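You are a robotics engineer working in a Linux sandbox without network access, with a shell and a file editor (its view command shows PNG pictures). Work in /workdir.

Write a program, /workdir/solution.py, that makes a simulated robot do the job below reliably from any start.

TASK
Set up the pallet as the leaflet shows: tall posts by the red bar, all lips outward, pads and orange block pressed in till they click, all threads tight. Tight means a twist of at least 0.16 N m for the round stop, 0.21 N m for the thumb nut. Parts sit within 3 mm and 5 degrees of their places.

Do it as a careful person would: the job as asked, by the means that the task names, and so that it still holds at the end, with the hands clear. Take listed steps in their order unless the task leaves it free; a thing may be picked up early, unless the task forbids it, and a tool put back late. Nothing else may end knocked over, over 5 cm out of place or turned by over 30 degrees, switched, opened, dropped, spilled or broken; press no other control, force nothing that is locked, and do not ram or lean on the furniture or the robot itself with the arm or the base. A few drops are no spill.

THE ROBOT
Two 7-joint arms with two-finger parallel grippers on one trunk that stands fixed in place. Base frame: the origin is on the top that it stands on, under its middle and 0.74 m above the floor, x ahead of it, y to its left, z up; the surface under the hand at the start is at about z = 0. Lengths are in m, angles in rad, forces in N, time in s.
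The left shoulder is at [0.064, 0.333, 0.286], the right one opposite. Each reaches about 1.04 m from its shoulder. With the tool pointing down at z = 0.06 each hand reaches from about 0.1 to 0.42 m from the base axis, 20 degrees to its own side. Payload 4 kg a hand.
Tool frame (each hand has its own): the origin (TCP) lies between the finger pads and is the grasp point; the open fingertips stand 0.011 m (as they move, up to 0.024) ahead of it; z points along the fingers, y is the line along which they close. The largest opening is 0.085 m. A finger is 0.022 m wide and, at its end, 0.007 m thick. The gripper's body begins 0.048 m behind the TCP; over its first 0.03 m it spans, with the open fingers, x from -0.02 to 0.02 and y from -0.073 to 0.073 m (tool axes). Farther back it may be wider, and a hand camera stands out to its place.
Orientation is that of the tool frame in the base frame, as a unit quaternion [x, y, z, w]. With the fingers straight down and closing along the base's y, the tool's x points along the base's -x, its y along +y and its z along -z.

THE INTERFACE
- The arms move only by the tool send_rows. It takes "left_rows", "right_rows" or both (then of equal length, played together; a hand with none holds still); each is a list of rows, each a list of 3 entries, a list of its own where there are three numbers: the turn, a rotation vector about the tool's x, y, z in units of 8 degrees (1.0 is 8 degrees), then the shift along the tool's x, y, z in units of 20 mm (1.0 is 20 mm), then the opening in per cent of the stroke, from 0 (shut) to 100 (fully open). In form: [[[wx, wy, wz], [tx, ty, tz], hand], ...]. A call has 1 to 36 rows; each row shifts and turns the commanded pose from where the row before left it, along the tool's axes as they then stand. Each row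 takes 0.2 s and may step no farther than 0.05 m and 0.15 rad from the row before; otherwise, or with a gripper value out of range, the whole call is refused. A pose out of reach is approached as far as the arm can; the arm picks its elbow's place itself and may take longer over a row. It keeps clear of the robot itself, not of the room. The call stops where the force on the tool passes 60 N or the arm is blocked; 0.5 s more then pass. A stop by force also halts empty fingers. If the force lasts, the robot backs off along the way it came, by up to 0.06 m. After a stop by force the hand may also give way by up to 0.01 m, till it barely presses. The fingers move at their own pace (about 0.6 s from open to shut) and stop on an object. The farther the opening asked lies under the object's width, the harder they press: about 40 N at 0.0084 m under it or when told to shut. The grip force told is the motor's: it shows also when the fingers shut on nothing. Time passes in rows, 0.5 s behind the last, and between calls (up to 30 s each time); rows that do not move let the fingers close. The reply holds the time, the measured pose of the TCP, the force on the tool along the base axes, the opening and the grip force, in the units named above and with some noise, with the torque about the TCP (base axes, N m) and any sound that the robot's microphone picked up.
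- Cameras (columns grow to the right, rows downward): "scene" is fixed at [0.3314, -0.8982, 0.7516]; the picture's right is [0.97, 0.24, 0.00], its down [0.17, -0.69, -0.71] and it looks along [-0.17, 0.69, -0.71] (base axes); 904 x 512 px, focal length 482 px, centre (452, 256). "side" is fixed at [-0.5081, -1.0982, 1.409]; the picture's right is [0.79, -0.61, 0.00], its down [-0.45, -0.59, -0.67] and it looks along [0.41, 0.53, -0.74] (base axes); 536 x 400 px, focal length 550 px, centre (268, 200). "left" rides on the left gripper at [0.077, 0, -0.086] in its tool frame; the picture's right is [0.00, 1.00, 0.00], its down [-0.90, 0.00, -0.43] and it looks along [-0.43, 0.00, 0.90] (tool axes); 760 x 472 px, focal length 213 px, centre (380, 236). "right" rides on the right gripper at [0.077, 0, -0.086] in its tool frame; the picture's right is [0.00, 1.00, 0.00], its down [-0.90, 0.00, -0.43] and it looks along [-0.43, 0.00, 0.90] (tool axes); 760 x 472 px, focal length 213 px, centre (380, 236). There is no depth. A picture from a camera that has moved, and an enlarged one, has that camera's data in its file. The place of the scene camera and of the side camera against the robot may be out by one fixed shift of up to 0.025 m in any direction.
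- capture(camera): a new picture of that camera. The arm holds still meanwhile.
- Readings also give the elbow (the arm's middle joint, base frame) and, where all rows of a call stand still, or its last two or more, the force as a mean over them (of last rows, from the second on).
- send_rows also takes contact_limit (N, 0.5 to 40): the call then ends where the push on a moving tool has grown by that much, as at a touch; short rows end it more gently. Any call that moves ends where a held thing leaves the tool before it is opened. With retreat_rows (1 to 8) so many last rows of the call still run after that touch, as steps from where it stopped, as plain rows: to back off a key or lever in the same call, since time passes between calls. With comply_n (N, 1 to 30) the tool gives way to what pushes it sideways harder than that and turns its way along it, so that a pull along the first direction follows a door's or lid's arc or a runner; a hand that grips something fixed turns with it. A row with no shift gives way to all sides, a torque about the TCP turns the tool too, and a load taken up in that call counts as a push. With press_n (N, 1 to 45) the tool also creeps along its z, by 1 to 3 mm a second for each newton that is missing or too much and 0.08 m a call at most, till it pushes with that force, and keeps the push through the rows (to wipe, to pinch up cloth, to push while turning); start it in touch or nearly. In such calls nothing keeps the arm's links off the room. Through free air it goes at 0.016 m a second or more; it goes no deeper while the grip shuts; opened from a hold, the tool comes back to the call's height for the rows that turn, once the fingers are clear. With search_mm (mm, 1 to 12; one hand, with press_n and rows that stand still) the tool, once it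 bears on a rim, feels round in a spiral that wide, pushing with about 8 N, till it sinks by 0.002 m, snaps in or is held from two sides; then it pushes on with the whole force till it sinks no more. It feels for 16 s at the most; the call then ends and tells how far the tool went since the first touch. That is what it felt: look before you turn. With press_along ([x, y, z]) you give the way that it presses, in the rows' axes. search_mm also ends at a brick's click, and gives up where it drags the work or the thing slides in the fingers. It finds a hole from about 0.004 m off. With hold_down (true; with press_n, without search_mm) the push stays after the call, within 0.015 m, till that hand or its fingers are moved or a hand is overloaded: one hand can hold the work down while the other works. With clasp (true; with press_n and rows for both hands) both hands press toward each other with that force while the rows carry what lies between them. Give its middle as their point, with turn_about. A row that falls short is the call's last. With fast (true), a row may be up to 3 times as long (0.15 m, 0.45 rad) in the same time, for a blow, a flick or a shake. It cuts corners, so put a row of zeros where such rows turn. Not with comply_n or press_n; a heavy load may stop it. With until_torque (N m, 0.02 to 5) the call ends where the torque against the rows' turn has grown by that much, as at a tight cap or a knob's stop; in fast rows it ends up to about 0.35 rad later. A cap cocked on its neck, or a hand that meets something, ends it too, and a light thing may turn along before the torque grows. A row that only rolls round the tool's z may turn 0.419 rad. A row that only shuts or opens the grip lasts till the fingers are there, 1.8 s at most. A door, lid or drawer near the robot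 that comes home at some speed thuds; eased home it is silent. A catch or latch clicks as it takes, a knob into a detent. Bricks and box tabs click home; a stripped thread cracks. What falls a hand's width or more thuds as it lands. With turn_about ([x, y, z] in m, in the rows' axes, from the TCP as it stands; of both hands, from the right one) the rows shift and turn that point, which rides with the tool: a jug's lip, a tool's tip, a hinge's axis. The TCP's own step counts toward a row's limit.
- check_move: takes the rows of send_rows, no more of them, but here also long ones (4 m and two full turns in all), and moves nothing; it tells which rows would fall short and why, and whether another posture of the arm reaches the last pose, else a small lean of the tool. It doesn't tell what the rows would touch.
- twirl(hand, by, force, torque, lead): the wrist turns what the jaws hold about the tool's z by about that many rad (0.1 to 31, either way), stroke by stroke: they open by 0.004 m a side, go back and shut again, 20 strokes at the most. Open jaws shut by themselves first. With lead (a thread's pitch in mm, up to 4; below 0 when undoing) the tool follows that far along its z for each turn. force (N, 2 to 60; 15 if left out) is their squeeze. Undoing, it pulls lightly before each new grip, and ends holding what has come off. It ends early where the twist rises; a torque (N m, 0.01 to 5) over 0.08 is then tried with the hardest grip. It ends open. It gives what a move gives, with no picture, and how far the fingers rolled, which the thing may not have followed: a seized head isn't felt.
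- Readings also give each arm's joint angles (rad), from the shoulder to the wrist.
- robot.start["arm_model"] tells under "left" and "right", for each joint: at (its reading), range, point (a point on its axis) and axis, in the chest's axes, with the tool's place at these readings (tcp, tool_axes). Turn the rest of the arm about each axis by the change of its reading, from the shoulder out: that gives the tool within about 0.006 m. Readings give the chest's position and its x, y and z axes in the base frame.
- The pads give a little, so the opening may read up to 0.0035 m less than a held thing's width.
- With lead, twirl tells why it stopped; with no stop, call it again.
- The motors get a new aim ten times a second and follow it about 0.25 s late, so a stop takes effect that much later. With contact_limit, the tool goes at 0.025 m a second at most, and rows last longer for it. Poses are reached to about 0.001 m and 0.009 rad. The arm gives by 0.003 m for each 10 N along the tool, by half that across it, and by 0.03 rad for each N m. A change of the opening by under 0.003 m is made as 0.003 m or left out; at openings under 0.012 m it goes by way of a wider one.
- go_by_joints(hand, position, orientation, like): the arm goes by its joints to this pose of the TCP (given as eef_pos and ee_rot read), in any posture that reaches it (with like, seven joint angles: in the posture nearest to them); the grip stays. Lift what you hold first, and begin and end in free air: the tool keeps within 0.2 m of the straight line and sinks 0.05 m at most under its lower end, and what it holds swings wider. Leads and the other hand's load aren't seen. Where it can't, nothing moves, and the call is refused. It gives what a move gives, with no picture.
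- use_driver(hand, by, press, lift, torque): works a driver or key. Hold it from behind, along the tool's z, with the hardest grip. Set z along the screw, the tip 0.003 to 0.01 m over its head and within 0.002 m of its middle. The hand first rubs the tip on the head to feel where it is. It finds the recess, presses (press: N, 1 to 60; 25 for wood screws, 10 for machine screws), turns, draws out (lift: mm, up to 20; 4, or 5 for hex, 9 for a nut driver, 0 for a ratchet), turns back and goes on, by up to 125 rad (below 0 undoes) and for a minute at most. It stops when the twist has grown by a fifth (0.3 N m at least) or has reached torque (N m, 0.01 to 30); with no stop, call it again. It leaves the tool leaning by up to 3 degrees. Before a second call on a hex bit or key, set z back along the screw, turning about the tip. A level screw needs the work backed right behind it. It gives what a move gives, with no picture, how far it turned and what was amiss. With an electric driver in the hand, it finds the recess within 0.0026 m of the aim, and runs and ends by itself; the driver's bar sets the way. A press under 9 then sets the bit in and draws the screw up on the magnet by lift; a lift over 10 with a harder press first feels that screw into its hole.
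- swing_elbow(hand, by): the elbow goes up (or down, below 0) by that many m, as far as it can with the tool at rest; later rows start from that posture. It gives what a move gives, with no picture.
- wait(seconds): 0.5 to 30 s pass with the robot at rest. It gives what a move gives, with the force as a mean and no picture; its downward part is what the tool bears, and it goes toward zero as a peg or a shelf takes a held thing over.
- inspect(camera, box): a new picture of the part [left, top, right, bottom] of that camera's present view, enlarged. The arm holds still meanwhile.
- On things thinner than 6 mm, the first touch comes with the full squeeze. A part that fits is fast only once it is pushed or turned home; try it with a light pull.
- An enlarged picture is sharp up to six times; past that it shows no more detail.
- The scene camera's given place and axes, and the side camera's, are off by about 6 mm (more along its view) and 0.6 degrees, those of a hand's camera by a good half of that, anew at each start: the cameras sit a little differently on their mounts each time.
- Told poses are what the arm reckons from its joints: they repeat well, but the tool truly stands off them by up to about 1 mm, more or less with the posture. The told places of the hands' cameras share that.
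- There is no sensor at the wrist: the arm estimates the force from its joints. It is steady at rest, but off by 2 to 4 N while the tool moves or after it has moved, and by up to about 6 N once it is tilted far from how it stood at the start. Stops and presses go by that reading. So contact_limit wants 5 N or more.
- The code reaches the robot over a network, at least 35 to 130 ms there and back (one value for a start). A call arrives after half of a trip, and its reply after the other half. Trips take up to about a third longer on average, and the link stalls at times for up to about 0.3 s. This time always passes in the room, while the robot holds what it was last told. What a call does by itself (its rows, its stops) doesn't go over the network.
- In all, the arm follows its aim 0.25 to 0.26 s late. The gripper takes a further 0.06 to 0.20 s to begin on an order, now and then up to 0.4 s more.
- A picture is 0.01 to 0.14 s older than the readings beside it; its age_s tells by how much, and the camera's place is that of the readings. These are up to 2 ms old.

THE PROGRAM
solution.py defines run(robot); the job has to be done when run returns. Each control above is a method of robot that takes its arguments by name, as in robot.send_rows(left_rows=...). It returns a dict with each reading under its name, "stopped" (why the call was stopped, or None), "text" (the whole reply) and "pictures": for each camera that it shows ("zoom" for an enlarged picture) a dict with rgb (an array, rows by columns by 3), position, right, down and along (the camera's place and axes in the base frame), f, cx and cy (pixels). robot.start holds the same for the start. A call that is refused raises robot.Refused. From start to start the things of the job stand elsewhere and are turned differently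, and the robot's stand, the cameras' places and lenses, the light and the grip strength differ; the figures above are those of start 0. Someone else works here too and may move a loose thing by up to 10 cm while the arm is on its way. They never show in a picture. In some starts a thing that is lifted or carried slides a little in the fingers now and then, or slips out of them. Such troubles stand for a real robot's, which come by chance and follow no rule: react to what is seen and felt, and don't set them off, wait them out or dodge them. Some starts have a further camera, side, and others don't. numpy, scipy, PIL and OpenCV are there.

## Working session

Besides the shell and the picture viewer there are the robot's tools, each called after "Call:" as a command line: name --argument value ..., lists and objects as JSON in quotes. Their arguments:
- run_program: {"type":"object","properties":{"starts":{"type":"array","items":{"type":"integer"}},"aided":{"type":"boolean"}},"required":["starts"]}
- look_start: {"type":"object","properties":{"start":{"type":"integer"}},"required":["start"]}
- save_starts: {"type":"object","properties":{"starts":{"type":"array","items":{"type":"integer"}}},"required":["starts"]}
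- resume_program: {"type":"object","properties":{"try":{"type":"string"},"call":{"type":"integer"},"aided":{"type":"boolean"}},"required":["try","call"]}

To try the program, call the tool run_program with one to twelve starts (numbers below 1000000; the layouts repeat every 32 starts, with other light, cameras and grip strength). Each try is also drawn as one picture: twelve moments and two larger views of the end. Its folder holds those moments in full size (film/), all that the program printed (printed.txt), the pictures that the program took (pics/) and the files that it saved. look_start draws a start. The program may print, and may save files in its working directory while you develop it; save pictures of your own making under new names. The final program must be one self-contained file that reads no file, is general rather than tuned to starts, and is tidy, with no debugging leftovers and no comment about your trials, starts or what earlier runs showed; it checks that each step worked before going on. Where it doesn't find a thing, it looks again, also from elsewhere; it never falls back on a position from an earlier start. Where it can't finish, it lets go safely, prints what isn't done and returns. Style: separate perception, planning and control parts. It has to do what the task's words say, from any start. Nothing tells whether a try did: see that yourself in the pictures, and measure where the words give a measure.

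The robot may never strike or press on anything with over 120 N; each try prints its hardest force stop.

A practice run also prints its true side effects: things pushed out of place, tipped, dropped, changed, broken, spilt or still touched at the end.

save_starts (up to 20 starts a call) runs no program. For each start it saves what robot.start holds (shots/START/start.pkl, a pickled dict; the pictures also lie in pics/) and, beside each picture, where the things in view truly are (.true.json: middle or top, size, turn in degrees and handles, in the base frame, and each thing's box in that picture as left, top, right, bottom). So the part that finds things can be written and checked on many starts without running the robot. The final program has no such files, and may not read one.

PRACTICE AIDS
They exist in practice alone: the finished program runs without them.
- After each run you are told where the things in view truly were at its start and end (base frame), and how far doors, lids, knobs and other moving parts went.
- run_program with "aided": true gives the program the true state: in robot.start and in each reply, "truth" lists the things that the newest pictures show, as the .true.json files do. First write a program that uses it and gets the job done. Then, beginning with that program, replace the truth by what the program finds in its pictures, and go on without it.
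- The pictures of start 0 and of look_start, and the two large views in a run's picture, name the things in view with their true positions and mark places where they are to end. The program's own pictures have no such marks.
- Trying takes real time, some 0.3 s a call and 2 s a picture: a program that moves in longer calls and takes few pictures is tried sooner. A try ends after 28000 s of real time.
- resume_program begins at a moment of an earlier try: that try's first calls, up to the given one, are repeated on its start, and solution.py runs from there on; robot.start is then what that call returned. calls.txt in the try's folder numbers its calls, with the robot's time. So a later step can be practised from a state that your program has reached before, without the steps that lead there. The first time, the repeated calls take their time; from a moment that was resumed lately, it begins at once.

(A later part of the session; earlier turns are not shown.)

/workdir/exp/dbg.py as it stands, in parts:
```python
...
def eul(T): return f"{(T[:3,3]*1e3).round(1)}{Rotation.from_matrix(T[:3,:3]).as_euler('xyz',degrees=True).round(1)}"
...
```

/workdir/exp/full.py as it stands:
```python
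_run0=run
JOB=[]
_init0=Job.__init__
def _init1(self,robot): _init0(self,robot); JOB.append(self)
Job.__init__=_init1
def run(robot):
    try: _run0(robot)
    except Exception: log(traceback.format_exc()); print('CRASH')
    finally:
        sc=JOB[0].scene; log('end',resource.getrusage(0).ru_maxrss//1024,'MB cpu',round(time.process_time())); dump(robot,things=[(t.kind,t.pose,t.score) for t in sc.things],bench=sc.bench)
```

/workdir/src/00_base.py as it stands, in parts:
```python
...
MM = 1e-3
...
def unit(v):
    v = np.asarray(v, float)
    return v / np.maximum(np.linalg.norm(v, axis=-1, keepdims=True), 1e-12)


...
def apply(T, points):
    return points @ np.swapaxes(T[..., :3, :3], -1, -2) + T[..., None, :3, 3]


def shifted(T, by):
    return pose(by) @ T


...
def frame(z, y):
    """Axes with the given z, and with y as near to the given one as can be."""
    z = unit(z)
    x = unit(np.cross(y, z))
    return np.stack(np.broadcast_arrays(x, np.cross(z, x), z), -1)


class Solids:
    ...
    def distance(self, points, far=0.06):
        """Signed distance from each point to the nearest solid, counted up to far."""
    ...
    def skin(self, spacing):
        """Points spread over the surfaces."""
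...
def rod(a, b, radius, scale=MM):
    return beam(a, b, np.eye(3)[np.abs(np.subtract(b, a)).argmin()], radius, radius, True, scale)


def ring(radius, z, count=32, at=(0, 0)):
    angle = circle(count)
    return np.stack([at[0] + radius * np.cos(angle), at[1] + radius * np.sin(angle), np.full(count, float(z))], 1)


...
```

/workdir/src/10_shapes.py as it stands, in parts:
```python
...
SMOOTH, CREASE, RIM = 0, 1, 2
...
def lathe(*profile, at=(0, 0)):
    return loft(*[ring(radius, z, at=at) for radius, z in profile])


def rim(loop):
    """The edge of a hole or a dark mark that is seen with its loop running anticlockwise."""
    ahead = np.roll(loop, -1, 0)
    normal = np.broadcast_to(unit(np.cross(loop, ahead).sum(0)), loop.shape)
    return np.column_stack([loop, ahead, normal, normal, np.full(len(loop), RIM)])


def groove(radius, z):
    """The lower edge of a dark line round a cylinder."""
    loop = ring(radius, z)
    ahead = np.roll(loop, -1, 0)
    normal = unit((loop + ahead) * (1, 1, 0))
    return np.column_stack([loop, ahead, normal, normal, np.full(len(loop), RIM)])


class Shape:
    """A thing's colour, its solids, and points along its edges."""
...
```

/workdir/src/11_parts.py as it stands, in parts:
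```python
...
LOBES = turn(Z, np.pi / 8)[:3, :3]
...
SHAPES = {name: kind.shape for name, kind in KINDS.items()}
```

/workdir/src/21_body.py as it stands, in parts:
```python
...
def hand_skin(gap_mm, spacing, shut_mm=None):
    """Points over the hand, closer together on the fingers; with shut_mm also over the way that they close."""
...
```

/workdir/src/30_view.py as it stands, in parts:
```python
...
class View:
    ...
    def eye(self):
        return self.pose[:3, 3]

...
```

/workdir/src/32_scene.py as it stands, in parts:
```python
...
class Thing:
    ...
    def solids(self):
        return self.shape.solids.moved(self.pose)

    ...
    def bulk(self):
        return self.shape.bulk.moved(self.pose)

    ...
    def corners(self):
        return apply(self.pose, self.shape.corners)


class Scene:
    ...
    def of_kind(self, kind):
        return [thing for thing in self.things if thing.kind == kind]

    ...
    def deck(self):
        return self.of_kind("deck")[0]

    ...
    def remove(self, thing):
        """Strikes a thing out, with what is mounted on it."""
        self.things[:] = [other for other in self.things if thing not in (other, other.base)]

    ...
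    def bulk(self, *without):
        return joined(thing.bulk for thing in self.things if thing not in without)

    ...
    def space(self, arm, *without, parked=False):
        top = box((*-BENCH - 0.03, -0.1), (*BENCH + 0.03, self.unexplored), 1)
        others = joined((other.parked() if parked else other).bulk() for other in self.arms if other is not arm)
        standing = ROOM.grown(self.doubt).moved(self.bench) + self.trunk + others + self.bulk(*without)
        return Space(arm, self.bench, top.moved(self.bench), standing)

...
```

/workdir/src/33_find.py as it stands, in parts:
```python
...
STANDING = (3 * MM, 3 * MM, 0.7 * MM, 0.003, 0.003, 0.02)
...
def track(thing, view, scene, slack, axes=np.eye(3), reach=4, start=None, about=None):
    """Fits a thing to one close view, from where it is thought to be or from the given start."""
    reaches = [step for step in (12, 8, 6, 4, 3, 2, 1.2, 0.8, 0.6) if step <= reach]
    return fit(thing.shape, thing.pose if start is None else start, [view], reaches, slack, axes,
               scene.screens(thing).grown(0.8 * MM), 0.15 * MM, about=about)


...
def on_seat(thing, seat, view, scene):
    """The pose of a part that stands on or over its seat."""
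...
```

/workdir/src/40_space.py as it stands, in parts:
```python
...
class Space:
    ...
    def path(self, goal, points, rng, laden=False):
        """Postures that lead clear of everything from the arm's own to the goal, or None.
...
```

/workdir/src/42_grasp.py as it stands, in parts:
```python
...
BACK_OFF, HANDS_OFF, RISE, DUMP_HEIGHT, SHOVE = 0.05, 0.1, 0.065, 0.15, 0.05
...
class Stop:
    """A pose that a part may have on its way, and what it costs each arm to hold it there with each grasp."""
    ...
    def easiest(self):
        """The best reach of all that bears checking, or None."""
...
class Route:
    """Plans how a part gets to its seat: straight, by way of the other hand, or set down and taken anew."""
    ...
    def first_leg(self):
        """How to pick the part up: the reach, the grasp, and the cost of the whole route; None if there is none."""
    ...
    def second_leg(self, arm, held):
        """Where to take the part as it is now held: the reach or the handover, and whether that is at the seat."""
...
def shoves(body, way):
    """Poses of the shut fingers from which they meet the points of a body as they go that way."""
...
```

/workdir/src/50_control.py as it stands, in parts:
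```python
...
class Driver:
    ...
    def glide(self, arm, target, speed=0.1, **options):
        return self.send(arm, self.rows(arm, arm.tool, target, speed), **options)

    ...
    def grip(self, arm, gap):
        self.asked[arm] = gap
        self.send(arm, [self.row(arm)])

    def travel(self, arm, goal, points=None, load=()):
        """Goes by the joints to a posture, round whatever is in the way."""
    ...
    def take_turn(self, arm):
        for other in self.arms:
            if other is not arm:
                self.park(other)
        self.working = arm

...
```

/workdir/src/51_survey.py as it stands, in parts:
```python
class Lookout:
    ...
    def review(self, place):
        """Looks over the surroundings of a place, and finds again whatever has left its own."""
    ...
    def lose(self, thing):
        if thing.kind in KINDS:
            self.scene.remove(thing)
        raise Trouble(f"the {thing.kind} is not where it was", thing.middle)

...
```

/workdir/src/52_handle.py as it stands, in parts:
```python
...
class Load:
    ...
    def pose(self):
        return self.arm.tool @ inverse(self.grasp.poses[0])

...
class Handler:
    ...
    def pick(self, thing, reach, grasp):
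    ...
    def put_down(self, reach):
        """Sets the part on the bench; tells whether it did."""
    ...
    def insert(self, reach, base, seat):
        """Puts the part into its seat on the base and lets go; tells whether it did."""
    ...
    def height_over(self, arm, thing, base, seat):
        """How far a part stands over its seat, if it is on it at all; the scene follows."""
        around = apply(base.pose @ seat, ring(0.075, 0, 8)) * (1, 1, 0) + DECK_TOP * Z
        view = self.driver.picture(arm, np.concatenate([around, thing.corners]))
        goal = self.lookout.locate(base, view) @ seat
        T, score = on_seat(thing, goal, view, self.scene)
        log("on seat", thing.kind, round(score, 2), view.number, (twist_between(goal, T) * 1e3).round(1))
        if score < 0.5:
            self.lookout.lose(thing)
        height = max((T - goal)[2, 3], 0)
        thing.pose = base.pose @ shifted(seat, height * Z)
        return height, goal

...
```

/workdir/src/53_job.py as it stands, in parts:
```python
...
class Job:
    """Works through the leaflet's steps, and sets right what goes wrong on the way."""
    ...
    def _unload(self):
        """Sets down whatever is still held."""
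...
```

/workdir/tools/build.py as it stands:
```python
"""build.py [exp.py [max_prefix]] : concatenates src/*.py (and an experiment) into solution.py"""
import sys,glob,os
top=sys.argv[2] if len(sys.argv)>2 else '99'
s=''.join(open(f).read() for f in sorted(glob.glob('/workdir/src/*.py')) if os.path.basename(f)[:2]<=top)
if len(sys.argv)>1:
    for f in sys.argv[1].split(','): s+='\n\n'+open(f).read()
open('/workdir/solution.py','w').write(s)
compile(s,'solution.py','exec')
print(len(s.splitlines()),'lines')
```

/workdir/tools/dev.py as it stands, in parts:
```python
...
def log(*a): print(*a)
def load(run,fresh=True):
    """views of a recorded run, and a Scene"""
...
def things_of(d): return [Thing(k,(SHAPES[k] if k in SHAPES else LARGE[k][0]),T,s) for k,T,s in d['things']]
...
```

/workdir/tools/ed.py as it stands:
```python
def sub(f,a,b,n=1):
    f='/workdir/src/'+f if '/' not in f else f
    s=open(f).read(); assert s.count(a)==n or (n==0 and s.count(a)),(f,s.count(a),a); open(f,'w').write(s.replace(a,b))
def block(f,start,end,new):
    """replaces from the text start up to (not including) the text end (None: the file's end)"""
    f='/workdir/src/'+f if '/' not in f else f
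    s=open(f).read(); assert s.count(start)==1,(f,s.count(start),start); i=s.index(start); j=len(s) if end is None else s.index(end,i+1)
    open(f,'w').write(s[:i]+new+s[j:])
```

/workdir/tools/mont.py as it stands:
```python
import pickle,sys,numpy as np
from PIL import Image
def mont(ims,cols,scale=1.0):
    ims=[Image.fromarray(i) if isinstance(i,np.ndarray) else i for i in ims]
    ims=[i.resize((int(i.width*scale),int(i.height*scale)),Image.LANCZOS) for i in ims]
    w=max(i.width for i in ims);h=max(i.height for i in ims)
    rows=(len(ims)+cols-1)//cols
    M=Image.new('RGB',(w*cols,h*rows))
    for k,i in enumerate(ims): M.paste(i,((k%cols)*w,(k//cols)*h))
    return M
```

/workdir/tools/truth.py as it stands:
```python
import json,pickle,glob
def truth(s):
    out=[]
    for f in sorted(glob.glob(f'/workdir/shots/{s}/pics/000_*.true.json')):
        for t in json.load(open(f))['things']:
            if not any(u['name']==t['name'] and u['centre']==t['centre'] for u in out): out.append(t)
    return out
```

View /workdir/view/v.png

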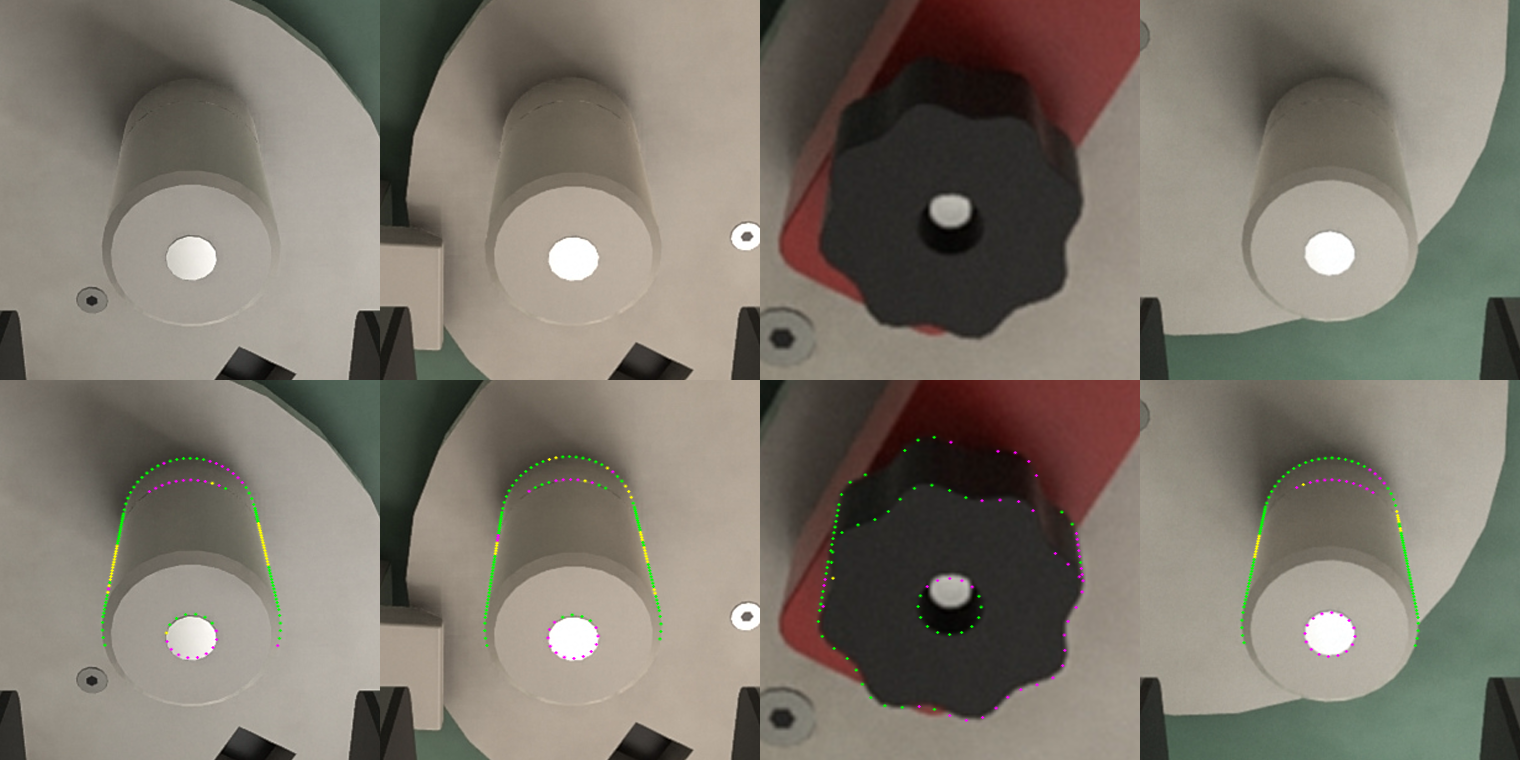

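```bash
cd /workdir && sed -n 95,244p src/30_view.py; sed -n 140,200p src/33_find.py; cat tools/rec.py
```

```text
        for corners in solids.corners():
            depth = self.project(corners)[1] - 0.01
            front, back = depth > 0, depth <= 0
            if front.any():
                share = (depth[front, None] / (depth[front, None] - depth[back]))[..., None]
                cut = (corners[front, None] * (1 - share) + corners[back] * share).reshape(-1, 3)
                pixels = self.project(np.concatenate([corners[front], cut]))[0]
                cv2.fillConvexPoly(image, cv2.convexHull(np.round(pixels).astype(np.int32)), 1)
        return image > 0


@dataclass
class Mount:
    """What is learnt about a camera: how it truly sits, and how the bench's green looks to it."""
    error: np.ndarray = field(default_factory=lambda: np.eye(4))
    bench: np.ndarray = field(default_factory=lambda: np.array([0.21, -0.06, 4.55]))


@dataclass
class Edges:
    """Edge points of a shape, and where a picture shows them."""
    view: View
    points: np.ndarray
    pixels: np.ndarray
    normals: np.ndarray
    weights: np.ndarray
    stretch: np.ndarray
    outline: np.ndarray

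    def misfit(self, T):
        """How far each point is off across its edge (m), and how a twist in the camera's frame moves it."""
        local = apply(inverse(self.view.pose) @ T, self.points)
        flat = local[:, :2] / local[:, 2:]
        off = (((self.pixels - self.view.centre) / self.view.f - flat) * self.normals).sum(1) * local[:, 2]
        slope = np.column_stack([self.normals, -(self.normals * flat).sum(1)])
        return off, np.column_stack([slope, np.cross(local, slope)])


def find_edges(shape, T, view, reach, others=Solids()):
    """Looks up to reach (m) to both sides of each visible edge point for that edge in the picture."""
    eye = apply(inverse(T), view.eye[None])[0]
    facing = np.einsum("nkj,nj->nk", shape.faces, unit(eye - shape.points))
    outline = facing[:, 0] * facing[:, 1] < 0
    is_rim = shape.sorts == RIM
    inner = (shape.sorts == CREASE) & (facing.min(1) > 0.12) & (reach < 2.1 * MM)
    use = np.flatnonzero(outline | inner | is_rim & (facing[:, 0] > 0.25))
    use = use[~shape.solids.grown(-0.5 * MM).hide(shape.points[use], eye)]
    points = apply(T, shape.points[use])
    seen = view.sees(points) & ~others.hide(points, view.eye)
    use, points = use[seen], points[seen]
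    if not len(use):
        return Edges(view, points, *np.zeros((2, 0, 2)), *np.zeros((2, 0)), np.zeros(0, bool))
    pixels, depth = view.project(points)
    along = unit(view.project(points + 1e-4 * shape.tangents[use] @ T[:3, :3].T)[0] - pixels)
    normals = along[:, ::-1] * [1, -1]
    outward = view.project(points + 1e-4 * shape.outward[use] @ T[:3, :3].T)[0] - pixels
    normals *= np.where((normals * outward).sum(1) < 0, -1, 1)[:, None]

    span = max(reach * view.f / np.median(depth), 2.5)
    step = max(span / 12, 0.7)
    offsets = np.arange(-int(span / step) - 2, int(span / step) + 3) * step
    lines = pixels[:, None] + offsets[:, None] * normals[:, None]
    image = view.blurred(1 if step < 1.6 else 2)
    profile = sum(view.sample(image, lines + k * max(step, 1.5) * along[:, None]) for k in (-1, 0, 1)) / 3
    change = profile[:, 2:] - profile[:, :-2]
    slope = np.linalg.norm(change, axis=2)
    contrast = slope[:, 1:-1] / (profile[:, 2:-2].mean(2) + 25) / min(step, 1.5)
    peak = (slope[:, 1:-1] >= slope[:, :-2]) & (slope[:, 1:-1] > slope[:, 2:])
    own, beyond = (view.shade(shape.colour, lines[:, 2:-2] + k * max(2.2, step) * normals[:, None]) for k in (-1, 1))
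    likely = np.where(outline[use, None], (0.05 + 0.95 * own) * (1 - 0.65 * beyond), 0.5 * own * beyond)
    likely = np.where(is_rim[use, None], (0.05 + 0.95 * own) * (change[:, 1:-1].sum(2) < 0), likely)
    worth = peak * likely * ramp(contrast, 0.02, 0.06) * (0.5 + np.minimum(contrast, 0.5))
    best = (worth * np.exp(-(offsets[2:-2] / span) ** 2)).argmax(1)
    rows = np.arange(len(use))
    left, top, right = (slope[rows, best + k] for k in range(3))
    offset = offsets[best + 2] + step * np.clip(0.5 * (right - left) / (2 * top - left - right + 1e-6), -0.5, 0.5)
    return Edges(view, shape.points[use], pixels + offset[:, None] * normals, normals, worth[rows, best],
                 shape.stretch[use], outline[use] | is_rim[use])


def twist_map(T):
    """Carries a twist (shift, turn) from the frame T into the frame that T is given in."""
    M = np.zeros((6, 6))
    M[:3, :3] = M[3:, 3:] = T[:3, :3]
    M[:3, 3:] = np.cross(T[:3, 3], T[:3, :3], axis=0)
    return M


def twisted(T, twist):
    return T @ pose(twist[:3], rot(twist[3:]))


def twist_between(A, B):
    D = inverse(A) @ B
    return np.concatenate([D[:3, 3], Rotation.from_matrix(D[:3, :3]).as_rotvec()])


def robust(off, scale):
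    return np.maximum(1 - (off / scale) ** 2, 0) ** 2


FREE = (0.02, 0.02, 0.02, 0.5, 0.5, 0.5)
LEVEL = (0.02, 0.02, 1e-6, 1e-6, 1e-6, 0.5)
MOUNT_SLACK = (0.004, 0.004, 0.006, 0.006, 0.006, 0.006)
EDGE_NOISE = 0.7 * MM


def fit(shape, T, views, reaches, slack=FREE, axes=np.eye(3), others=Solids(), doubt=0.6 * MM, mount=None, about=None):
    """Moves a shape from T onto its edges in the views; gives its pose and how well it then agrees with them.

    slack is how freely it moves along the axes, and turns about them at its middle or at the given point.
    doubt is how far each view may be off by itself. If the views' common mount is given, it is corrected as well.
    """
    start = pivot = pose(apply(T, shape.middle[None])[0] if about is None else about, axes)
    hold = inverse(start) @ T
    sights = [pose(axes=frame(axes.T @ (start[:3, 3] - view.eye), axes.T @ view.pose[:3, 1])) for view in views]
    nudges = np.zeros((len(views), 6))
    spread = np.array([1, 1, 3.5] + [0.4 / shape.radius] * 3) * doubt

    def seen_by(k):
        return twisted(pivot @ sights[k], nudges[k]) @ inverse(sights[k]) @ hold

    for reach in np.array(reaches) * MM:
        found = [find_edges(shape, seen_by(k), view, reach, others) for k, view in enumerate(views)]
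        stiffness = np.concatenate([slack, MOUNT_SLACK] + [spread * min(1, 3 * doubt / reach) ** 3] * len(views)) ** -2.0
        for scale in (1.6, 1.1):
            moved = [twist_between(start, pivot), twist_between(np.eye(4), mount.error if mount else np.eye(4)), *nudges]
            H, g = np.diag(stiffness), -stiffness * np.concatenate(moved)
            for k, edges in enumerate(found):
                off, by_camera = edges.misfit(seen_by(k))
                by_shape = by_camera @ twist_map(inverse(edges.view.pose) @ pivot)
                J = np.hstack([by_shape, -by_camera * bool(mount), by_shape @ twist_map(sights[k])])
                weight = edges.weights * edges.stretch * robust(off, scale * reach) / EDGE_NOISE ** 2
                which = np.r_[:12, 6 * k + 12:6 * k + 18]
                H[np.ix_(which, which)] += J.T @ (J * weight[:, None])
                g[which] += J.T @ (weight * off)
            step = np.linalg.solve(H, g).reshape(-1, 6)
            pivot, nudges = twisted(pivot, step[0]), nudges + step[2:]
            if mount:
                mount.error = twisted(mount.error, step[1])
    shown, total = np.sum([agreement(shape, seen_by(k), view, others, doubt) for k, view in enumerate(views)], 0)
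    return pivot @ hold, shown / (total + 5) - 0.003 * ((nudges / spread) ** 2).sum(1).mean()


def agreement(shape, T, view, others, finest):
    """How many of a shape's edge points a view shows where they should be, and how many it ought to."""
    grain = max(finest, 0.5 * MM, 1.2 * np.linalg.norm(T[:3, 3] - view.eye) / view.f)
    edges = find_edges(shape, T, view, min(1.5 * grain, max(2 * MM, 2 * finest)), others)
    weight = edges.stretch * np.where(edges.outline, 1, 0.4)
    return (weight * ramp(edges.weights, 0.02, 0.15) * robust(edges.misfit(T)[0], 2 * grain)).sum(), weight.sum()
    if not shape.folds and abs(T[2, 2]) < 0.7:
        up = T[2, :3] * (1, 1, 0)
    if unit(up) @ T[2, :3] < np.cos(0.14):
        return thing
    R = rot(np.cross(T[:3, :3] @ unit(up), Z)) @ T[:3, :3]
    level = pose(thing.middle - R @ shape.middle, R)
    foot = apply(level, shape.corners)[:, 2].min()
    floor = min(FLOORS, key=lambda z: abs(z - foot))
    if abs(floor - foot) < 2 * MM:
        level = shifted(level, (floor - foot) * Z)
    level, score = fit(shape, level, views, (1.5, 1, 0.7), LEVEL, others=scene.screens(thing))
    return replace(thing, pose=level, score=score) if score > thing.score - 0.05 else thing


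def recognise(spot, kinds, scene):
    """Which of those kinds of part lies at a spot, and how."""
    shown = [(view, unexplained(view, spot.colour, scene)) for view in spot.views[:4]]
    others, found, rng = scene.screens(), [], np.random.default_rng(0)
    floor = DECK_TOP * (scene.deck.solids.distance(ring(0.015, 0.02, 8, spot.place[:2])).max() < 0)

    def fitted(kind, T, reaches):
        thing = Thing(kind, SHAPES[kind], *fit(SHAPES[kind], T, spot.views[:4], reaches, others=others))
        depth = -min(thing.corners[:, 2].min(), others.distance(thing.solids[:1].skin(0.01)).min() - MM)
        return replace(thing, score=thing.score - 0.3 * ramp(depth, 3 * MM, 8 * MM))

    for count, jitter in ((8, 0), (24, 3 * MM)):
        for kind in kinds:
            shape = SHAPES[kind]
            play, reaches = min(0.006 + 0.35 * shape.radius, 0.022), np.array([4, 3, 1.8, 1.1]) * min(shape.radius / 0.02, 1.2)
            starts = likely_poses(shape, shown, spot.place, all_ways_up(shape), play, floor, count)
            starts += [shifted(T, rng.normal(0, jitter, 3)) for T in starts[:8] * 2 if jitter]
            best = max((fitted(kind, T, reaches) for T in starts), key=by_score)
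            body = shape.solids.poses[0, :3, 3]
            flips = [best.pose @ pose(body - R @ body, R) for R in rot(np.pi * np.array([0 * X, X, Y, Z]))]
            tried = [fitted(kind, T, (2.5, 1.5, 1, 0.7)) for T in flips]
            log("   flips", kind, [round(float(t.score), 2) for t in tried])
            found += tried
        if max(found, key=by_score).score > SURE:
            break
    return at_rest(max(found, key=by_score), spot.views, scene)


def gone(thing, view, scene):
    """Whether a view shows that a thing is no longer where it was."""
    points = thing.solids.grown(-2.5 * MM).skin(max(thing.shape.radius / 6, 3 * MM))
    seen = view.sees(points) & ~(scene.screens(thing).grown(3 * MM) + view.screens.grown(4 * MM)).hide(points, view.eye)
    if seen.mean() < 0.4 or np.linalg.norm(thing.middle - view.eye) > 0.45:
        return False
    return view.shade(thing.shape.colour, view.project(points[seen])[0]).mean() < 0.35


def unmatched(thing, views, scene):
    """Whether the views show no edges where a thing ought to have them."""
    shown, total = np.sum([agreement(thing.shape, thing.pose, view, scene.screens(thing), 2.5 * MM) for view in views], 0)
    log("there?", thing.kind, round(shown), round(total))
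    return total > 60 and shown < 0.3 * total


# How far things may be from where they are thought to be, along and about the axes.
RESTING = (3 * MM, 3 * MM, 0.4 * MM, 0.02, 0.02, 0.1)
STANDING = (3 * MM, 3 * MM, 0.7 * MM, 0.003, 0.003, 0.02)
exec(open('/workdir/tools/dev.py').read())
from truth import truth
COL={'tall post':'cream','short post':'cream','round stop':'cream','end bar':'red','rest pad':'blue','data block':'orange','thumb nut':'black'}
KIND={'round stop':'stop','end bar':'bar','rest pad':'pad','data block':'block','thumb nut':'nut'}
FL=[]
def log(*a): FL.append(a[1:])
def spots_of(run):
    s=int(run.split('start')[1]); views,sc,d=load(run,False); sc.bench=d.get('bench',np.eye(4)); sc.things=[t for t in things_of(d) if t.kind in LARGE] if 'things' in d else []
    for t in truth(s%32):
        if t['name'] not in COL: continue
        P=np.array(t['centre']); vs=[v for v in views if v.f>500 and v.camera in SIDES and np.linalg.norm(v.project(P[None])[0]-v.size/2)<90 and v.project(P[None])[1]>0.1]
        yield t,KIND.get(t['name'],t['name']),Spot(COL[t['name']],P+np.random.default_rng(0).normal(size=3)*0.004,vs[:4]),sc
if __name__=='__main__':
  for run in sys.argv[2:]:
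    for t,kind,sp,sc in spots_of(run):
        if sys.argv[1]!='all' and sp.colour not in sys.argv[1]: continue
        if len(sp.views)<2: print('few views',kind); continue
        FL.clear(); t0=time.time(); th=recognise(sp,[k for k in SHAPES if SHAPES[k].colour==sp.colour],sc)
        tilt=np.degrees(np.arccos(np.clip(th.pose[2,2],-1,1)))
        allf=sorted({x for f in FL for x in f[1]},reverse=True)
        print(run[-2:],kind,'OK' if th.kind==kind else 'WRONG',f'{th.score:.2f}',((th.middle-t['centre'])*1e3).round(1),f"tilt {tilt:.0f}/{t['tilt']}",allf[:4],f'{time.time()-t0:.0f}s')
```

```bash
cd /workdir && export PYTHONPATH=$PYTHONPATH:tools OMP_NUM_THREADS=1 && cat > /tmp/t4.py <<'E'
exec(open('/workdir/tools/dev.py').read())
import re
old=SHAPES['stop']
def variant(ch,cap):
    L=lathe((17.5, 0), (17.5, 57.7), (15.2, 60))
    if ch: L[:,12]=np.where((L[:,6:9]*L[:,9:12]).sum(1)<0.75,CREASE,SMOOTH)
    edges=[L,rim(ring(4.3,0,16)[::-1]),groove(17.5,17.3)]+([rim(ring(5,60,16))] if cap else [])
    return Shape("cream", rod((0, 0, 0), (0, 0, 60), 17.5), edges, folds=0)
V=[old,variant(1,1),variant(1,0)]
for run in sorted(glob.glob('runs/029*'))+sorted(glob.glob('runs/028*')):
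    run=run[5:]
    if run=='029_start22': continue
    views,sc,d=load(run,False); allt=things_of(d); sc.bench=d['bench']; sc.unexplored=0; sc.doubt=0.01
    txt=open(f'runs/{run}/log.txt').read()
    ns=[int(n) for n in re.findall(r'on seat stop \S+ (\d+)',txt)]
    if not ns: continue
    absent=[n for n in range(ns[0]-2,ns[0]-1)]
    for n in ns+[k for k in range(len(views)) if k<45 and views[k].f>300 and k>25][:0]:
        sc.things=[t for t in allt if t.kind in ('deck','nut','bar','block','stop')]
        v=views[n]; T,s=track(sc.deck,v,sc,STANDING,reach=4); th=sc.of_kind('stop')[0]; seat=T@pose((0.112,0,0)); out=[]
        for sh in V:
            th.shape=sh; T2,s2=on_seat(th,seat,v,sc); T3,s3=on_seat(th,T@pose((0.075,0.01,0)),v,sc); out.append(f'{s2:.2f} h{(T2-seat)[2,3]*1e3:5.1f} (none {s3:.2f})')
        print(run,n,' | '.join(out))
E
python3 /tmp/t4.py
```

```text
029_start13 126 0.81 h  5.3 (none 0.10) | 0.82 h  5.3 (none 0.10) | 0.82 h  5.3 (none 0.10)
029_start13 127 0.64 h  4.7 (none 0.01) | 0.68 h  5.5 (none 0.02) | 0.72 h  5.4 (none 0.03)
029_start13 128 0.55 h  0.0 (none 0.02) | 0.62 h  0.5 (none 0.02) | 0.65 h  0.6 (none 0.02)
029_start16 120 0.85 h  5.3 (none 0.09) | 0.82 h  5.4 (none 0.09) | 0.83 h  5.1 (none 0.03)
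029_start16 121 0.60 h  5.1 (none 0.05) | 0.66 h  5.3 (none 0.05) | 0.71 h  5.4 (none 0.05)
029_start16 122 0.61 h  0.1 (none 0.04) | 0.62 h  0.4 (none 0.04) | 0.69 h  0.3 (none 0.05)
029_start19 126 0.89 h  5.2 (none 0.22) | 0.90 h  5.2 (none 0.22) | 0.90 h  5.2 (none 0.22)
029_start19 127 0.89 h  5.2 (none 0.06) | 0.89 h  5.4 (none 0.07) | 0.88 h  5.6 (none 0.07)
029_start19 128 0.81 h  0.6 (none 0.05) | 0.81 h  1.0 (none 0.07) | 0.79 h  1.0 (none 0.07)
029_start24 140 0.88 h  5.3 (none 0.12) | 0.88 h  5.3 (none 0.13) | 0.88 h  5.3 (none 0.13)
029_start24 141 0.88 h  5.2 (none 0.08) | 0.87 h  5.4 (none 0.08) | 0.86 h  5.4 (none 0.09)
029_start24 142 0.82 h  0.4 (none 0.07) | 0.80 h  0.6 (none 0.07) | 0.81 h  0.6 (none 0.08)
029_start25 123 0.94 h  5.9 (none 0.25) | 0.91 h  5.8 (none 0.23) | 0.90 h  6.0 (none 0.24)
029_start25 124 0.87 h  5.6 (none 0.06) | 0.82 h  5.6 (none 0.05) | 0.80 h  5.5 (none 0.05)
029_start25 125 0.80 h  0.4 (none 0.03) | 0.77 h  0.6 (none 0.04) | 0.75 h  0.5 (none 0.04)
029_start26 124 0.81 h  5.4 (none 0.15) | 0.81 h  5.4 (none 0.16) | 0.81 h  5.4 (none 0.16)
029_start26 125 0.70 h  4.3 (none 0.18) | 0.70 h  4.7 (none 0.17) | 0.76 h  4.7 (none 0.18)
029_start26 126 0.61 h  0.7 (none 0.16) | 0.65 h -0.1 (none 0.17) | 0.72 h  0.1 (none 0.18)
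029_start27 136 0.88 h  5.2 (none 0.27) | 0.89 h  5.2 (none 0.29) | 0.89 h  5.2 (none 0.29)
029_start27 137 0.90 h  5.6 (none 0.07) | 0.90 h  5.8 (none 0.07) | 0.89 h  5.7 (none 0.07)
029_start27 138 0.87 h  1.0 (none 0.07) | 0.86 h  0.9 (none 0.07) | 0.85 h  0.9 (none 0.08)Traceback (most recent call last):
  File "/tmp/t4.py", line 13, in <module>
    views,sc,d=load(run,False); allt=things_of(d); sc.bench=d['bench']; sc.unexplored=0; sc.doubt=0.01
               ~~~~^^^^^^^^^^^
  File "<string>", line 24, in load
IndexError: list index out of range
```

```bash
cd /workdir && export PYTHONPATH=$PYTHONPATH:tools OMP_NUM_THREADS=1 && python3 - <<'E'
from ed import *
sub('52_handle.py','''        if score < 0.5:
            self.lookout.lose(thing)
        height = max(''','''        if score < 0.42:
            self.lookout.lose(thing)
        height = max(''')
E
cat > exp/wall.py <<'E'
WALL=[[('bar',Z,Y),('pad',X,Z)],[('short post',X,Z),('block',Z,X)],[('nut',LOBES@X,Z),('tall post',X,Z)],[('stop',X,Z),('bar',X,Y)]]
_survey0=Job._survey
def _survey1(self):
    _survey0(self); sc=self.scene; d=self.driver; h=self.handler
    which=int(abs(sc.deck.pose[0,3])*100+abs(sc.deck.pose[1,3])*100)%4 if PICK is None else PICK
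    for kind,up,along in WALL[which]:
      try:
        thing=sc.of_kind(kind)[0]; sh=thing.shape; best=None
        for side in (1,-1):
            for x in np.arange(-0.095,0.03,0.01):
                R=sc.deck.pose[:3,:3]@frame(Z,X)@frame(up,along).T
                P=apply(sc.deck.pose,np.array([[x,side*0.125,0]]))[0]*(1,1,0)
                T=pose(P-R@sh.middle*(1,1,0)-(sh.corners@R[2]).min()*Z,R)
                room=(sc.bulk(thing,sc.deck)+sc.trunk).distance(apply(T,sh.solids.skin(0.005))+0.004*Z,0.2).min()
                if best is None or room>best[0]: best=room,T,side
        room,T,side=best; log('WALL',kind,room,eul(T))
        for _ in range(4):
            route=Route(sc,thing,T); route.ends=route.ends[:1]; reach,grasp,_=route.first_leg(); h.pick(thing,reach,grasp)
            while h.load:
                reach,last=route.second_leg(h.load.arm,h.load.grasp); h.put_down(reach)
            if last: break
        way=-side*sc.deck.pose[:3,1]*0.045
        body=thing.solids.skin(4*MM); body=body[body[:,2]>3*MM]
        st=shoves(body,way); st=st[thing.solids.distance(apply(st.poses,hand_skin(0,0.005))).min(1)>2*MM]
        st.costs+=3*np.abs(st.poses[:,:3,0]@unit(way))
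        reach=Stop([sc.space(a,thing,parked=True) for a in sc.arms],None,np.eye(4),st).easiest(); arm=reach.arm
        d.take_turn(arm); d.grip(arm,0); d.travel(arm,reach.raised); d.glide(arm,reach.tool,0.025,contact_limit=7)
        log('WALL pushed',d.glide(arm,shifted(reach.tool,way),0.008,contact_limit=5)); d.glide(arm,shifted(arm.tool,-0.1*way)); d.glide(arm,shifted(arm.tool,RISE*Z))
        sc.remove(thing); self.lookout.review(thing.middle)
      except Exception: log(traceback.format_exc()); self._unload()
Job._survey=_survey1
PICK=None
E
python3 tools/build.py exp/dbg.py,exp/wall.py,exp/full.py; python3 - <<'E'
import sys; sys.path.insert(0,'/workdir/tools')
from truth import truth
for s in range(32):
    t=[t for t in truth(s) if 'pallet' in t['name'] or 'deck' in t['name']]
    c=t[0]['centre']; print(s,t[0]['name'],c,int(abs(c[0])*100+abs(c[1])*100)%4,end=' | ')
E
```

```text
2713 lines
0 pallet deck [0.325, -0.088, 0.03] 1 | 1 pallet deck [0.25, 0.089, 0.03] 1 | 2 pallet deck [0.285, 0.206, 0.03] 1 | 3 pallet deck [0.322, -0.175, 0.03] 1 | 4 pallet deck [0.226, 0.16, 0.03] 2 | 5 pallet deck [0.311, 0.115, 0.03] 2 | 6 pallet deck [0.228, 0.107, 0.03] 1 | 7 pallet deck [0.229, -0.004, 0.03] 3 | 8 pallet deck [0.243, 0.1, 0.03] 2 | 9 pallet deck [0.249, 0.087, 0.03] 1 | 10 pallet deck [0.236, 0.005, 0.03] 0 | 11 pallet deck [0.174, -0.148, 0.03] 0 | 12 pallet deck [0.283, 0.106, 0.03] 2 | 13 pallet deck [0.255, -0.149, 0.03] 0 | 14 pallet deck [0.29, 0.1, 0.03] 3 | 15 pallet deck [0.321, 0.215, 0.03] 1 | 16 pallet deck [0.297, -0.019, 0.03] 3 | 17 pallet deck [0.217, -0.131, 0.03] 2 | 18 pallet deck [0.236, 0.099, 0.03] 1 | 19 pallet deck [0.216, -0.093, 0.03] 2 | 20 pallet deck [0.175, 0.037, 0.03] 1 | 21 pallet deck [0.17, 0.111, 0.03] 0 | 22 pallet deck [0.244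, -0.129, 0.03] 1 | 23 pallet deck [0.351, -0.262, 0.03] 1 | 24 pallet deck [0.176, -0.074, 0.03] 0 | 25 pallet deck [0.286, 0.032, 0.03] 3 | 26 pallet deck [0.326, -0.189, 0.03] 3 | 27 pallet deck [0.201, 0.073, 0.03] 3 | 28 pallet deck [0.341, -0.272, 0.03] 1 | 29 pallet deck [0.347, -0.048, 0.03] 3 | 30 pallet deck [0.27, -0.02, 0.03] 1 | 31 pallet deck [0.333, 0.224, 0.03] 3 | 
```

Call:
run_program --starts '[2,8,10,29]'

```text
start 2: the program ran to its end; ended at 1455 s after 646 calls; force stops 0; side effects: none; picture: runs/030_start2/film.png
truly, at the start (base frame, m): pallet deck middle [0.285, 0.206, 0.03], turned -82.0 degrees; tall post middle [0.37, 0.64, 0.042], turned -126.0 degrees; tall post middle [0.357, 0.442, 0.048], turned -86.0 degrees; short post middle [0.228, 0.611, 0.031], turned 12.0 degrees; short post middle [0.057, 0.48, 0.031], turned -145.0 degrees; end bar middle [0.326, -0.013, 0.024], turned -111.0 degrees; rest pad middle [0.168, -0.036, 0.009], turned 100.0 degrees; rest pad middle [0.179, 0.017, 0.009], turned 27.0 degrees; rest pad middle [0.118, -0.093, 0.009], turned -43.0 degrees; rest pad middle [0.125, -0.143, 0.009], turned 21.0 degrees; data block middle [0.186, -0.245, 0.01], turned 47.0 degrees; round stop middle [0.415, -0.022, 0.018], turned 34.0 degrees; thumb nut middle [0.416, -0.124, 0.009], turned 157.0 degrees; thumb nut middle [0.142, 0.134, 0.009], turned 160.0 degrees; post holder middle [0.309, 0.483, 0.009], turned -86.0 degrees; pad board middle [0.29, -0.105, 0.007], turned -90.0 degrees
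truly, at the end (base frame, m): pallet deck middle [0.285, 0.205, 0.03], turned -81.0 degrees; tall post middle [0.33, 0.281, 0.056], turned -81.0 degrees; tall post middle [0.219, 0.264, 0.056], turned 99.0 degrees; short post middle [0.238, 0.693, 0.019], turned -1.0 degrees; short post middle [0.348, 0.162, 0.045], turned -81.0 degrees; end bar middle [0.266, 0.332, 0.036], turned -81.0 degrees; rest pad middle [0.168, -0.036, 0.009], turned 100.0 degrees; rest pad middle [0.179, 0.017, 0.009], turned 27.0 degrees; rest pad middle [0.118, -0.093, 0.009], turned -43.0 degrees; rest pad middle [0.125, -0.143, 0.009], turned 21.0 degrees; data block middle [0.284, 0.213, 0.028], turned -81.0 degrees; round stop middle [0.302, 0.094, 0.056], turned -55.0 degrees; thumb nut middle [0.238, 0.327, 0.054], turned -71.0 degrees; thumb nut middle [0.293, 0.336, 0.054], turned -25.0 degrees; leaflet middle [0.565, 0.246, 0.133], turned -83.0 degrees; pad board middle [0.29, -0.105, 0.007], turned -90.0 degrees
CRASH

start 8: the program ran to its end; ended at 858 s after 458 calls; force stops 0; side effects: none; picture: runs/030_start8/film.png
truly, at the start (base frame, m): pallet deck middle [0.243, 0.1, 0.03], turned -76.0 degrees; tall post middle [0.441, 0.531, 0.042], turned -91.0 degrees; tall post middle [0.432, 0.323, 0.042], turned -125.0 degrees; short post middle [0.264, 0.539, 0.031], turned -45.0 degrees; short post middle [0.245, 0.345, 0.037], turned -90.0 degrees; end bar middle [0.317, -0.146, 0.024], turned -90.0 degrees; rest pad middle [0.225, -0.143, 0.015], turned -90.0 degrees; rest pad middle [0.016, -0.078, 0.009], turned 166.0 degrees; rest pad middle [0.115, -0.181, 0.009], turned -36.0 degrees; rest pad middle [0.166, -0.328, 0.009],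 turned 100.0 degrees; data block middle [0.274, -0.39, 0.01], turned -48.0 degrees; round stop middle [0.417, -0.273, 0.018], turned -131.0 degrees; thumb nut middle [0.145, -0.307, 0.009], turned 138.0 degrees; thumb nut middle [0.424, -0.112, 0.009], turned -22.0 degrees; leaflet middle [0.599, 0.07, 0.133], turned -85.0 degrees; bushes bin middle [0.663, -0.36, 0.363], turned -90.0 degrees
truly, at the end (base frame, m): pallet deck middle [0.243, 0.1, 0.03], turned -76.0 degrees; tall post middle [0.441, 0.531, 0.042], turned -91.0 degrees; tall post middle [0.122, 0.157, 0.017], turned 103.0 degrees; short post middle [0.264, 0.539, 0.031], turned -45.0 degrees; short post middle [0.245, 0.345, 0.037], turned -90.0 degrees; end bar middle [0.213, 0.225, 0.036], turned -76.0 degrees; rest pad middle [0.225, -0.143, 0.015], turned -90.0 degrees; rest pad middle [0.016, -0.078, 0.009], turned 166.0 degrees; rest pad middle [0.115, -0.181, 0.009], turned -36.0 degrees; rest pad middle [0.166, -0.328, 0.009], turned 100.0 degrees; data block middle [0.241, 0.108, 0.028], turned 103.0 degrees; round stop middle [0.417, -0.273, 0.018], turned -131.0 degrees; thumb nut middle [0.331, 0.158, 0.014], turned -166.0 degrees; thumb nut middle [0.24, 0.231, 0.054], turned 121.0 degrees; post holder middle [0.29, 0.39, 0.009], turned -90.0 degrees; leaflet middle [0.599, 0.07, 0.133], turned -85.0 degrees
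CRASH

start 10: the program ran to its end; ended at 423 s after 285 calls; force stops 0; side effects: none; picture: runs/030_start10/film.png
truly, at the start (base frame, m): pallet deck middle [0.236, 0.005, 0.03], turned -68.0 degrees; tall post middle [0.315, 0.357, 0.048], turned -78.0 degrees; tall post middle [0.411, 0.133, 0.042], turned -3.0 degrees; short post middle [0.227, 0.339, 0.036], turned -78.0 degrees; short post middle [0.245, 0.251, 0.037], turned -78.0 degrees; end bar middle [0.366, -0.24, 0.024], turned 156.0 degrees; rest pad middle [0.157, -0.23, 0.009], turned -4.0 degrees; rest pad middle [0.228, -0.28, 0.015], turned -90.0 degrees; rest pad middle [0.228, -0.33, 0.015], turned -90.0 degrees; rest pad middle [0.168, -0.357, 0.009], turned 146.0 degrees; data block middle [0.288, -0.465, 0.01], turned -174.0 degrees; round stop middle [0.435, -0.398, 0.018], turned 82.0 degrees; thumb nut middle [0.163, -0.279, 0.009], turned -135.0 degrees; thumb nut middle [0.229, -0.471, 0.009], turned 112.0 degrees; leaflet middle [0.562, 0.033, 0.133], turned -86.0 degrees; bushes bin middle [0.663, -0.46, 0.363], turned -90.0 degrees
truly, at the end (base frame, m): pallet deck middle [0.236, 0.005, 0.03], turned -68.0 degrees; tall post middle [0.315, 0.357, 0.048], turned -78.0 degrees; tall post middle [0.41, 0.134, 0.042], turned -5.0 degrees; short post middle [0.227, 0.339, 0.036], turned -78.0 degrees; short post middle [0.245, 0.251, 0.037], turned -78.0 degrees; end bar middle [0.423, 0.082, 0.01], turned 146.0 degrees; rest pad middle [0.157, -0.23, 0.009], turned -4.0 degrees; rest pad middle [0.228, -0.28, 0.015], turned -90.0 degrees; rest pad middle [0.228, -0.33, 0.015], turned -90.0 degrees; rest pad middle [0.168, -0.357, 0.009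], turned 146.0 degrees; data block middle [0.233, 0.013, 0.028], turned -68.0 degrees; round stop middle [0.149, -0.055, 0.018], turned -158.0 degrees; thumb nut middle [0.163, -0.279, 0.009], turned -135.0 degrees; thumb nut middle [0.229, -0.471, 0.009], turned 112.0 degrees; post holder middle [0.28, 0.304, 0.009], turned -78.0 degrees; leaflet middle [0.562, 0.033, 0.133], turned -86.0 degrees
CRASH

start 29: the program ran to its end; ended at 490 s after 319 calls; force stops 0; side effects: none; picture: runs/030_start29/film.png
truly, at the start (base frame, m): pallet deck middle [0.347, -0.048, 0.03], turned -88.0 degrees; tall post middle [0.447, 0.245, 0.042], turned 162.0 degrees; tall post middle [0.346, 0.118, 0.035], turned -88.0 degrees; short post middle [0.364, 0.386, 0.031], turned -44.0 degrees; short post middle [0.163, 0.129, 0.031], turned 123.0 degrees; end bar middle [0.32, -0.283, 0.024], turned -90.0 degrees; rest pad middle [0.159, -0.218, 0.009], turned 157.0 degrees; rest pad middle [0.148, -0.346, 0.009], turned -25.0 degrees; rest pad middle [0.228, -0.38, 0.015], turned -90.0 degrees; rest pad middle [0.313, -0.506, 0.009], turned 14.0 degrees; data block middle [0.455, -0.494, 0.01], turned -75.0 degrees; round stop middle [0.138, -0.409, 0.018], turned 54.0 degrees; thumb nut middle [0.442, -0.411, 0.009], turned -138.0 degrees; thumb nut middle [0.155, -0.471, 0.009], turned -35.0 degrees; leaflet middle [0.59, -0.081, 0.133], turned -93.0 degrees; bushes bin middle [0.663, -0.51, 0.363], turned -90.0 degrees
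truly, at the end (base frame, m): pallet deck middle [0.347, -0.048, 0.03], turned -88.0 degrees; tall post middle [0.447, 0.245, 0.042], turned 162.0 degrees; tall post middle [0.346, 0.118, 0.035], turned -88.0 degrees; short post middle [0.364, 0.386, 0.031], turned -44.0 degrees; short post middle [0.163, 0.129, 0.031], turned 123.0 degrees; end bar middle [0.47, 0.051, 0.012], turned 93.0 degrees; rest pad middle [0.159, -0.218, 0.009], turned 157.0 degrees; rest pad middle [0.148, -0.346, 0.009], turned -25.0 degrees; rest pad middle [0.228, -0.38, 0.015], turned -90.0 degrees; rest pad middle [0.313, -0.506, 0.009], turned 14.0 degrees; data block middle [0.347, -0.04, 0.028], turned 92.0 degrees; round stop middle [0.244, -0.047, 0.017], turned 1.0 degrees; thumb nut middle [0.442, -0.411, 0.009], turned -138.0 degrees; thumb nut middle [0.155, -0.471, 0.009], turned -35.0 degrees; leaflet middle [0.59, -0.081, 0.133], turned -93.0 degrees; post holder middle [0.29, 0.24, 0.009], turned -90.0 degrees
CRASH
```

```bash
cd /workdir && for s in 2 8 10 29; do echo "## $s"; grep -E "WALL|shove|TROUBLE|Error|File" runs/030_start$s/log.txt | cut -c1-200 | tail -22; done
```

```text
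## 2
208s/136 WALL short post 0.05128356069326401 [151.7 252.   17. ][ 98.3 -90.    0. ]
  File "solution.py", line 2320, in _carry
  File "solution.py", line 1950, in travel
  File "solution.py", line 1950, in <genexpr>
  File "solution.py", line 1976, in _hop
  File "solution.py", line 2689, in _survey1
  File "solution.py", line 2365, in put_down
  File "solution.py", line 2328, in _bring
  File "solution.py", line 2322, in _carry
  File "solution.py", line 2280, in _still_held
  File "solution.py", line 2180, in lose
260s/152 WALL block 0.06294067203998566 [154.4 233.2   8. ][  0.    0.  -81.7]
  File "solution.py", line 2687, in _survey1
  File "solution.py", line 2240, in pick
298s/167 TROUBLE block the block has shifted
  File "solution.py", line 2710, in run
  File "solution.py", line 2641, in run
  File "solution.py", line 2533, in do
  File "solution.py", line 2565, in _step
  File "solution.py", line 2584, in _move
  File "solution.py", line 1830, in next_leg
IndexError: list index out of range
## 8
227s/139 WALL nut 0.12538951635360718 [353.7 173.1  13. ][ 90.  -67.5  14.1]
315s/171 WALL pushed stopped in row 20 (left hand): the force on the tool changed by as much as was asked; the commanded pose now lies on the row's line, as far along as the tool got
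344s/187 WALL tall post 0.09109291434288025 [ 93.9 181.7  17. ][104.1 -90.    0. ]
406s/217 WALL pushed stopped in row 20 (right hand): the force on the tool changed by as much as was asked; the commanded pose now lies on the row's line, as far along as the tool got
505s/263 TROUBLE bar the bar is not where it was
  File "solution.py", line 2710, in run
  File "solution.py", line 2641, in run
  File "solution.py", line 2533, in do
  File "solution.py", line 2565, in _step
  File "solution.py", line 2584, in _move
  File "solution.py", line 1823, in next_leg
ValueError: all the input arrays must have same number of dimensions, but the array at index 0 has 3 dimension(s) and the array at index 1 has 2 dimension(s)
## 10
195s/129 WALL stop 0.059494517743587494 [116.7 -36.4  17.5][111.8 -90.    0. ]
292s/163 WALL pushed stopped in row 21 (left hand): the force on the tool changed by as much as was asked; the commanded pose now lies on the row's line, as far along as the tool got
323s/178 WALL bar 0.05565302446484566 [360.   28.4  12. ][-158.2  -90.     0. ]
  File "solution.py", line 2689, in _survey1
  File "solution.py", line 2374, in put_down
  File "solution.py", line 2174, in confirm
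  File "solution.py", line 2180, in lose
  File "solution.py", line 2710, in run
  File "solution.py", line 2641, in run
  File "solution.py", line 2533, in do
  File "solution.py", line 2565, in _step
  File "solution.py", line 2584, in _move
  File "solution.py", line 1830, in next_leg
IndexError: list index out of range
## 29
212s/138 WALL stop 0.13075493276119232 [220.7 -17.5  17.5][ 91.6 -90.    0. ]
289s/166 WALL pushed stopped in row 19 (left hand): the force on the tool changed by as much as was asked; the commanded pose now lies on the row's line, as far along as the tool got
317s/182 WALL bar 0.014870379120111465 [469.   49.4  12. ][-178.4  -90.     0. ]
  File "solution.py", line 2695, in _survey1
AttributeError: 'NoneType' object has no attribute 'arm'
436s/244 TROUBLE block the block has shifted
  File "solution.py", line 2710, in run
  File "solution.py", line 2641, in run
  File "solution.py", line 2533, in do
  File "solution.py", line 2565, in _step
  File "solution.py", line 2584, in _move
  File "solution.py", line 1823, in next_leg
ValueError: all the input arrays must have same number of dimensions, but the array at index 0 has 3 dimension(s) and the array at index 1 has 2 dimension(s)
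```

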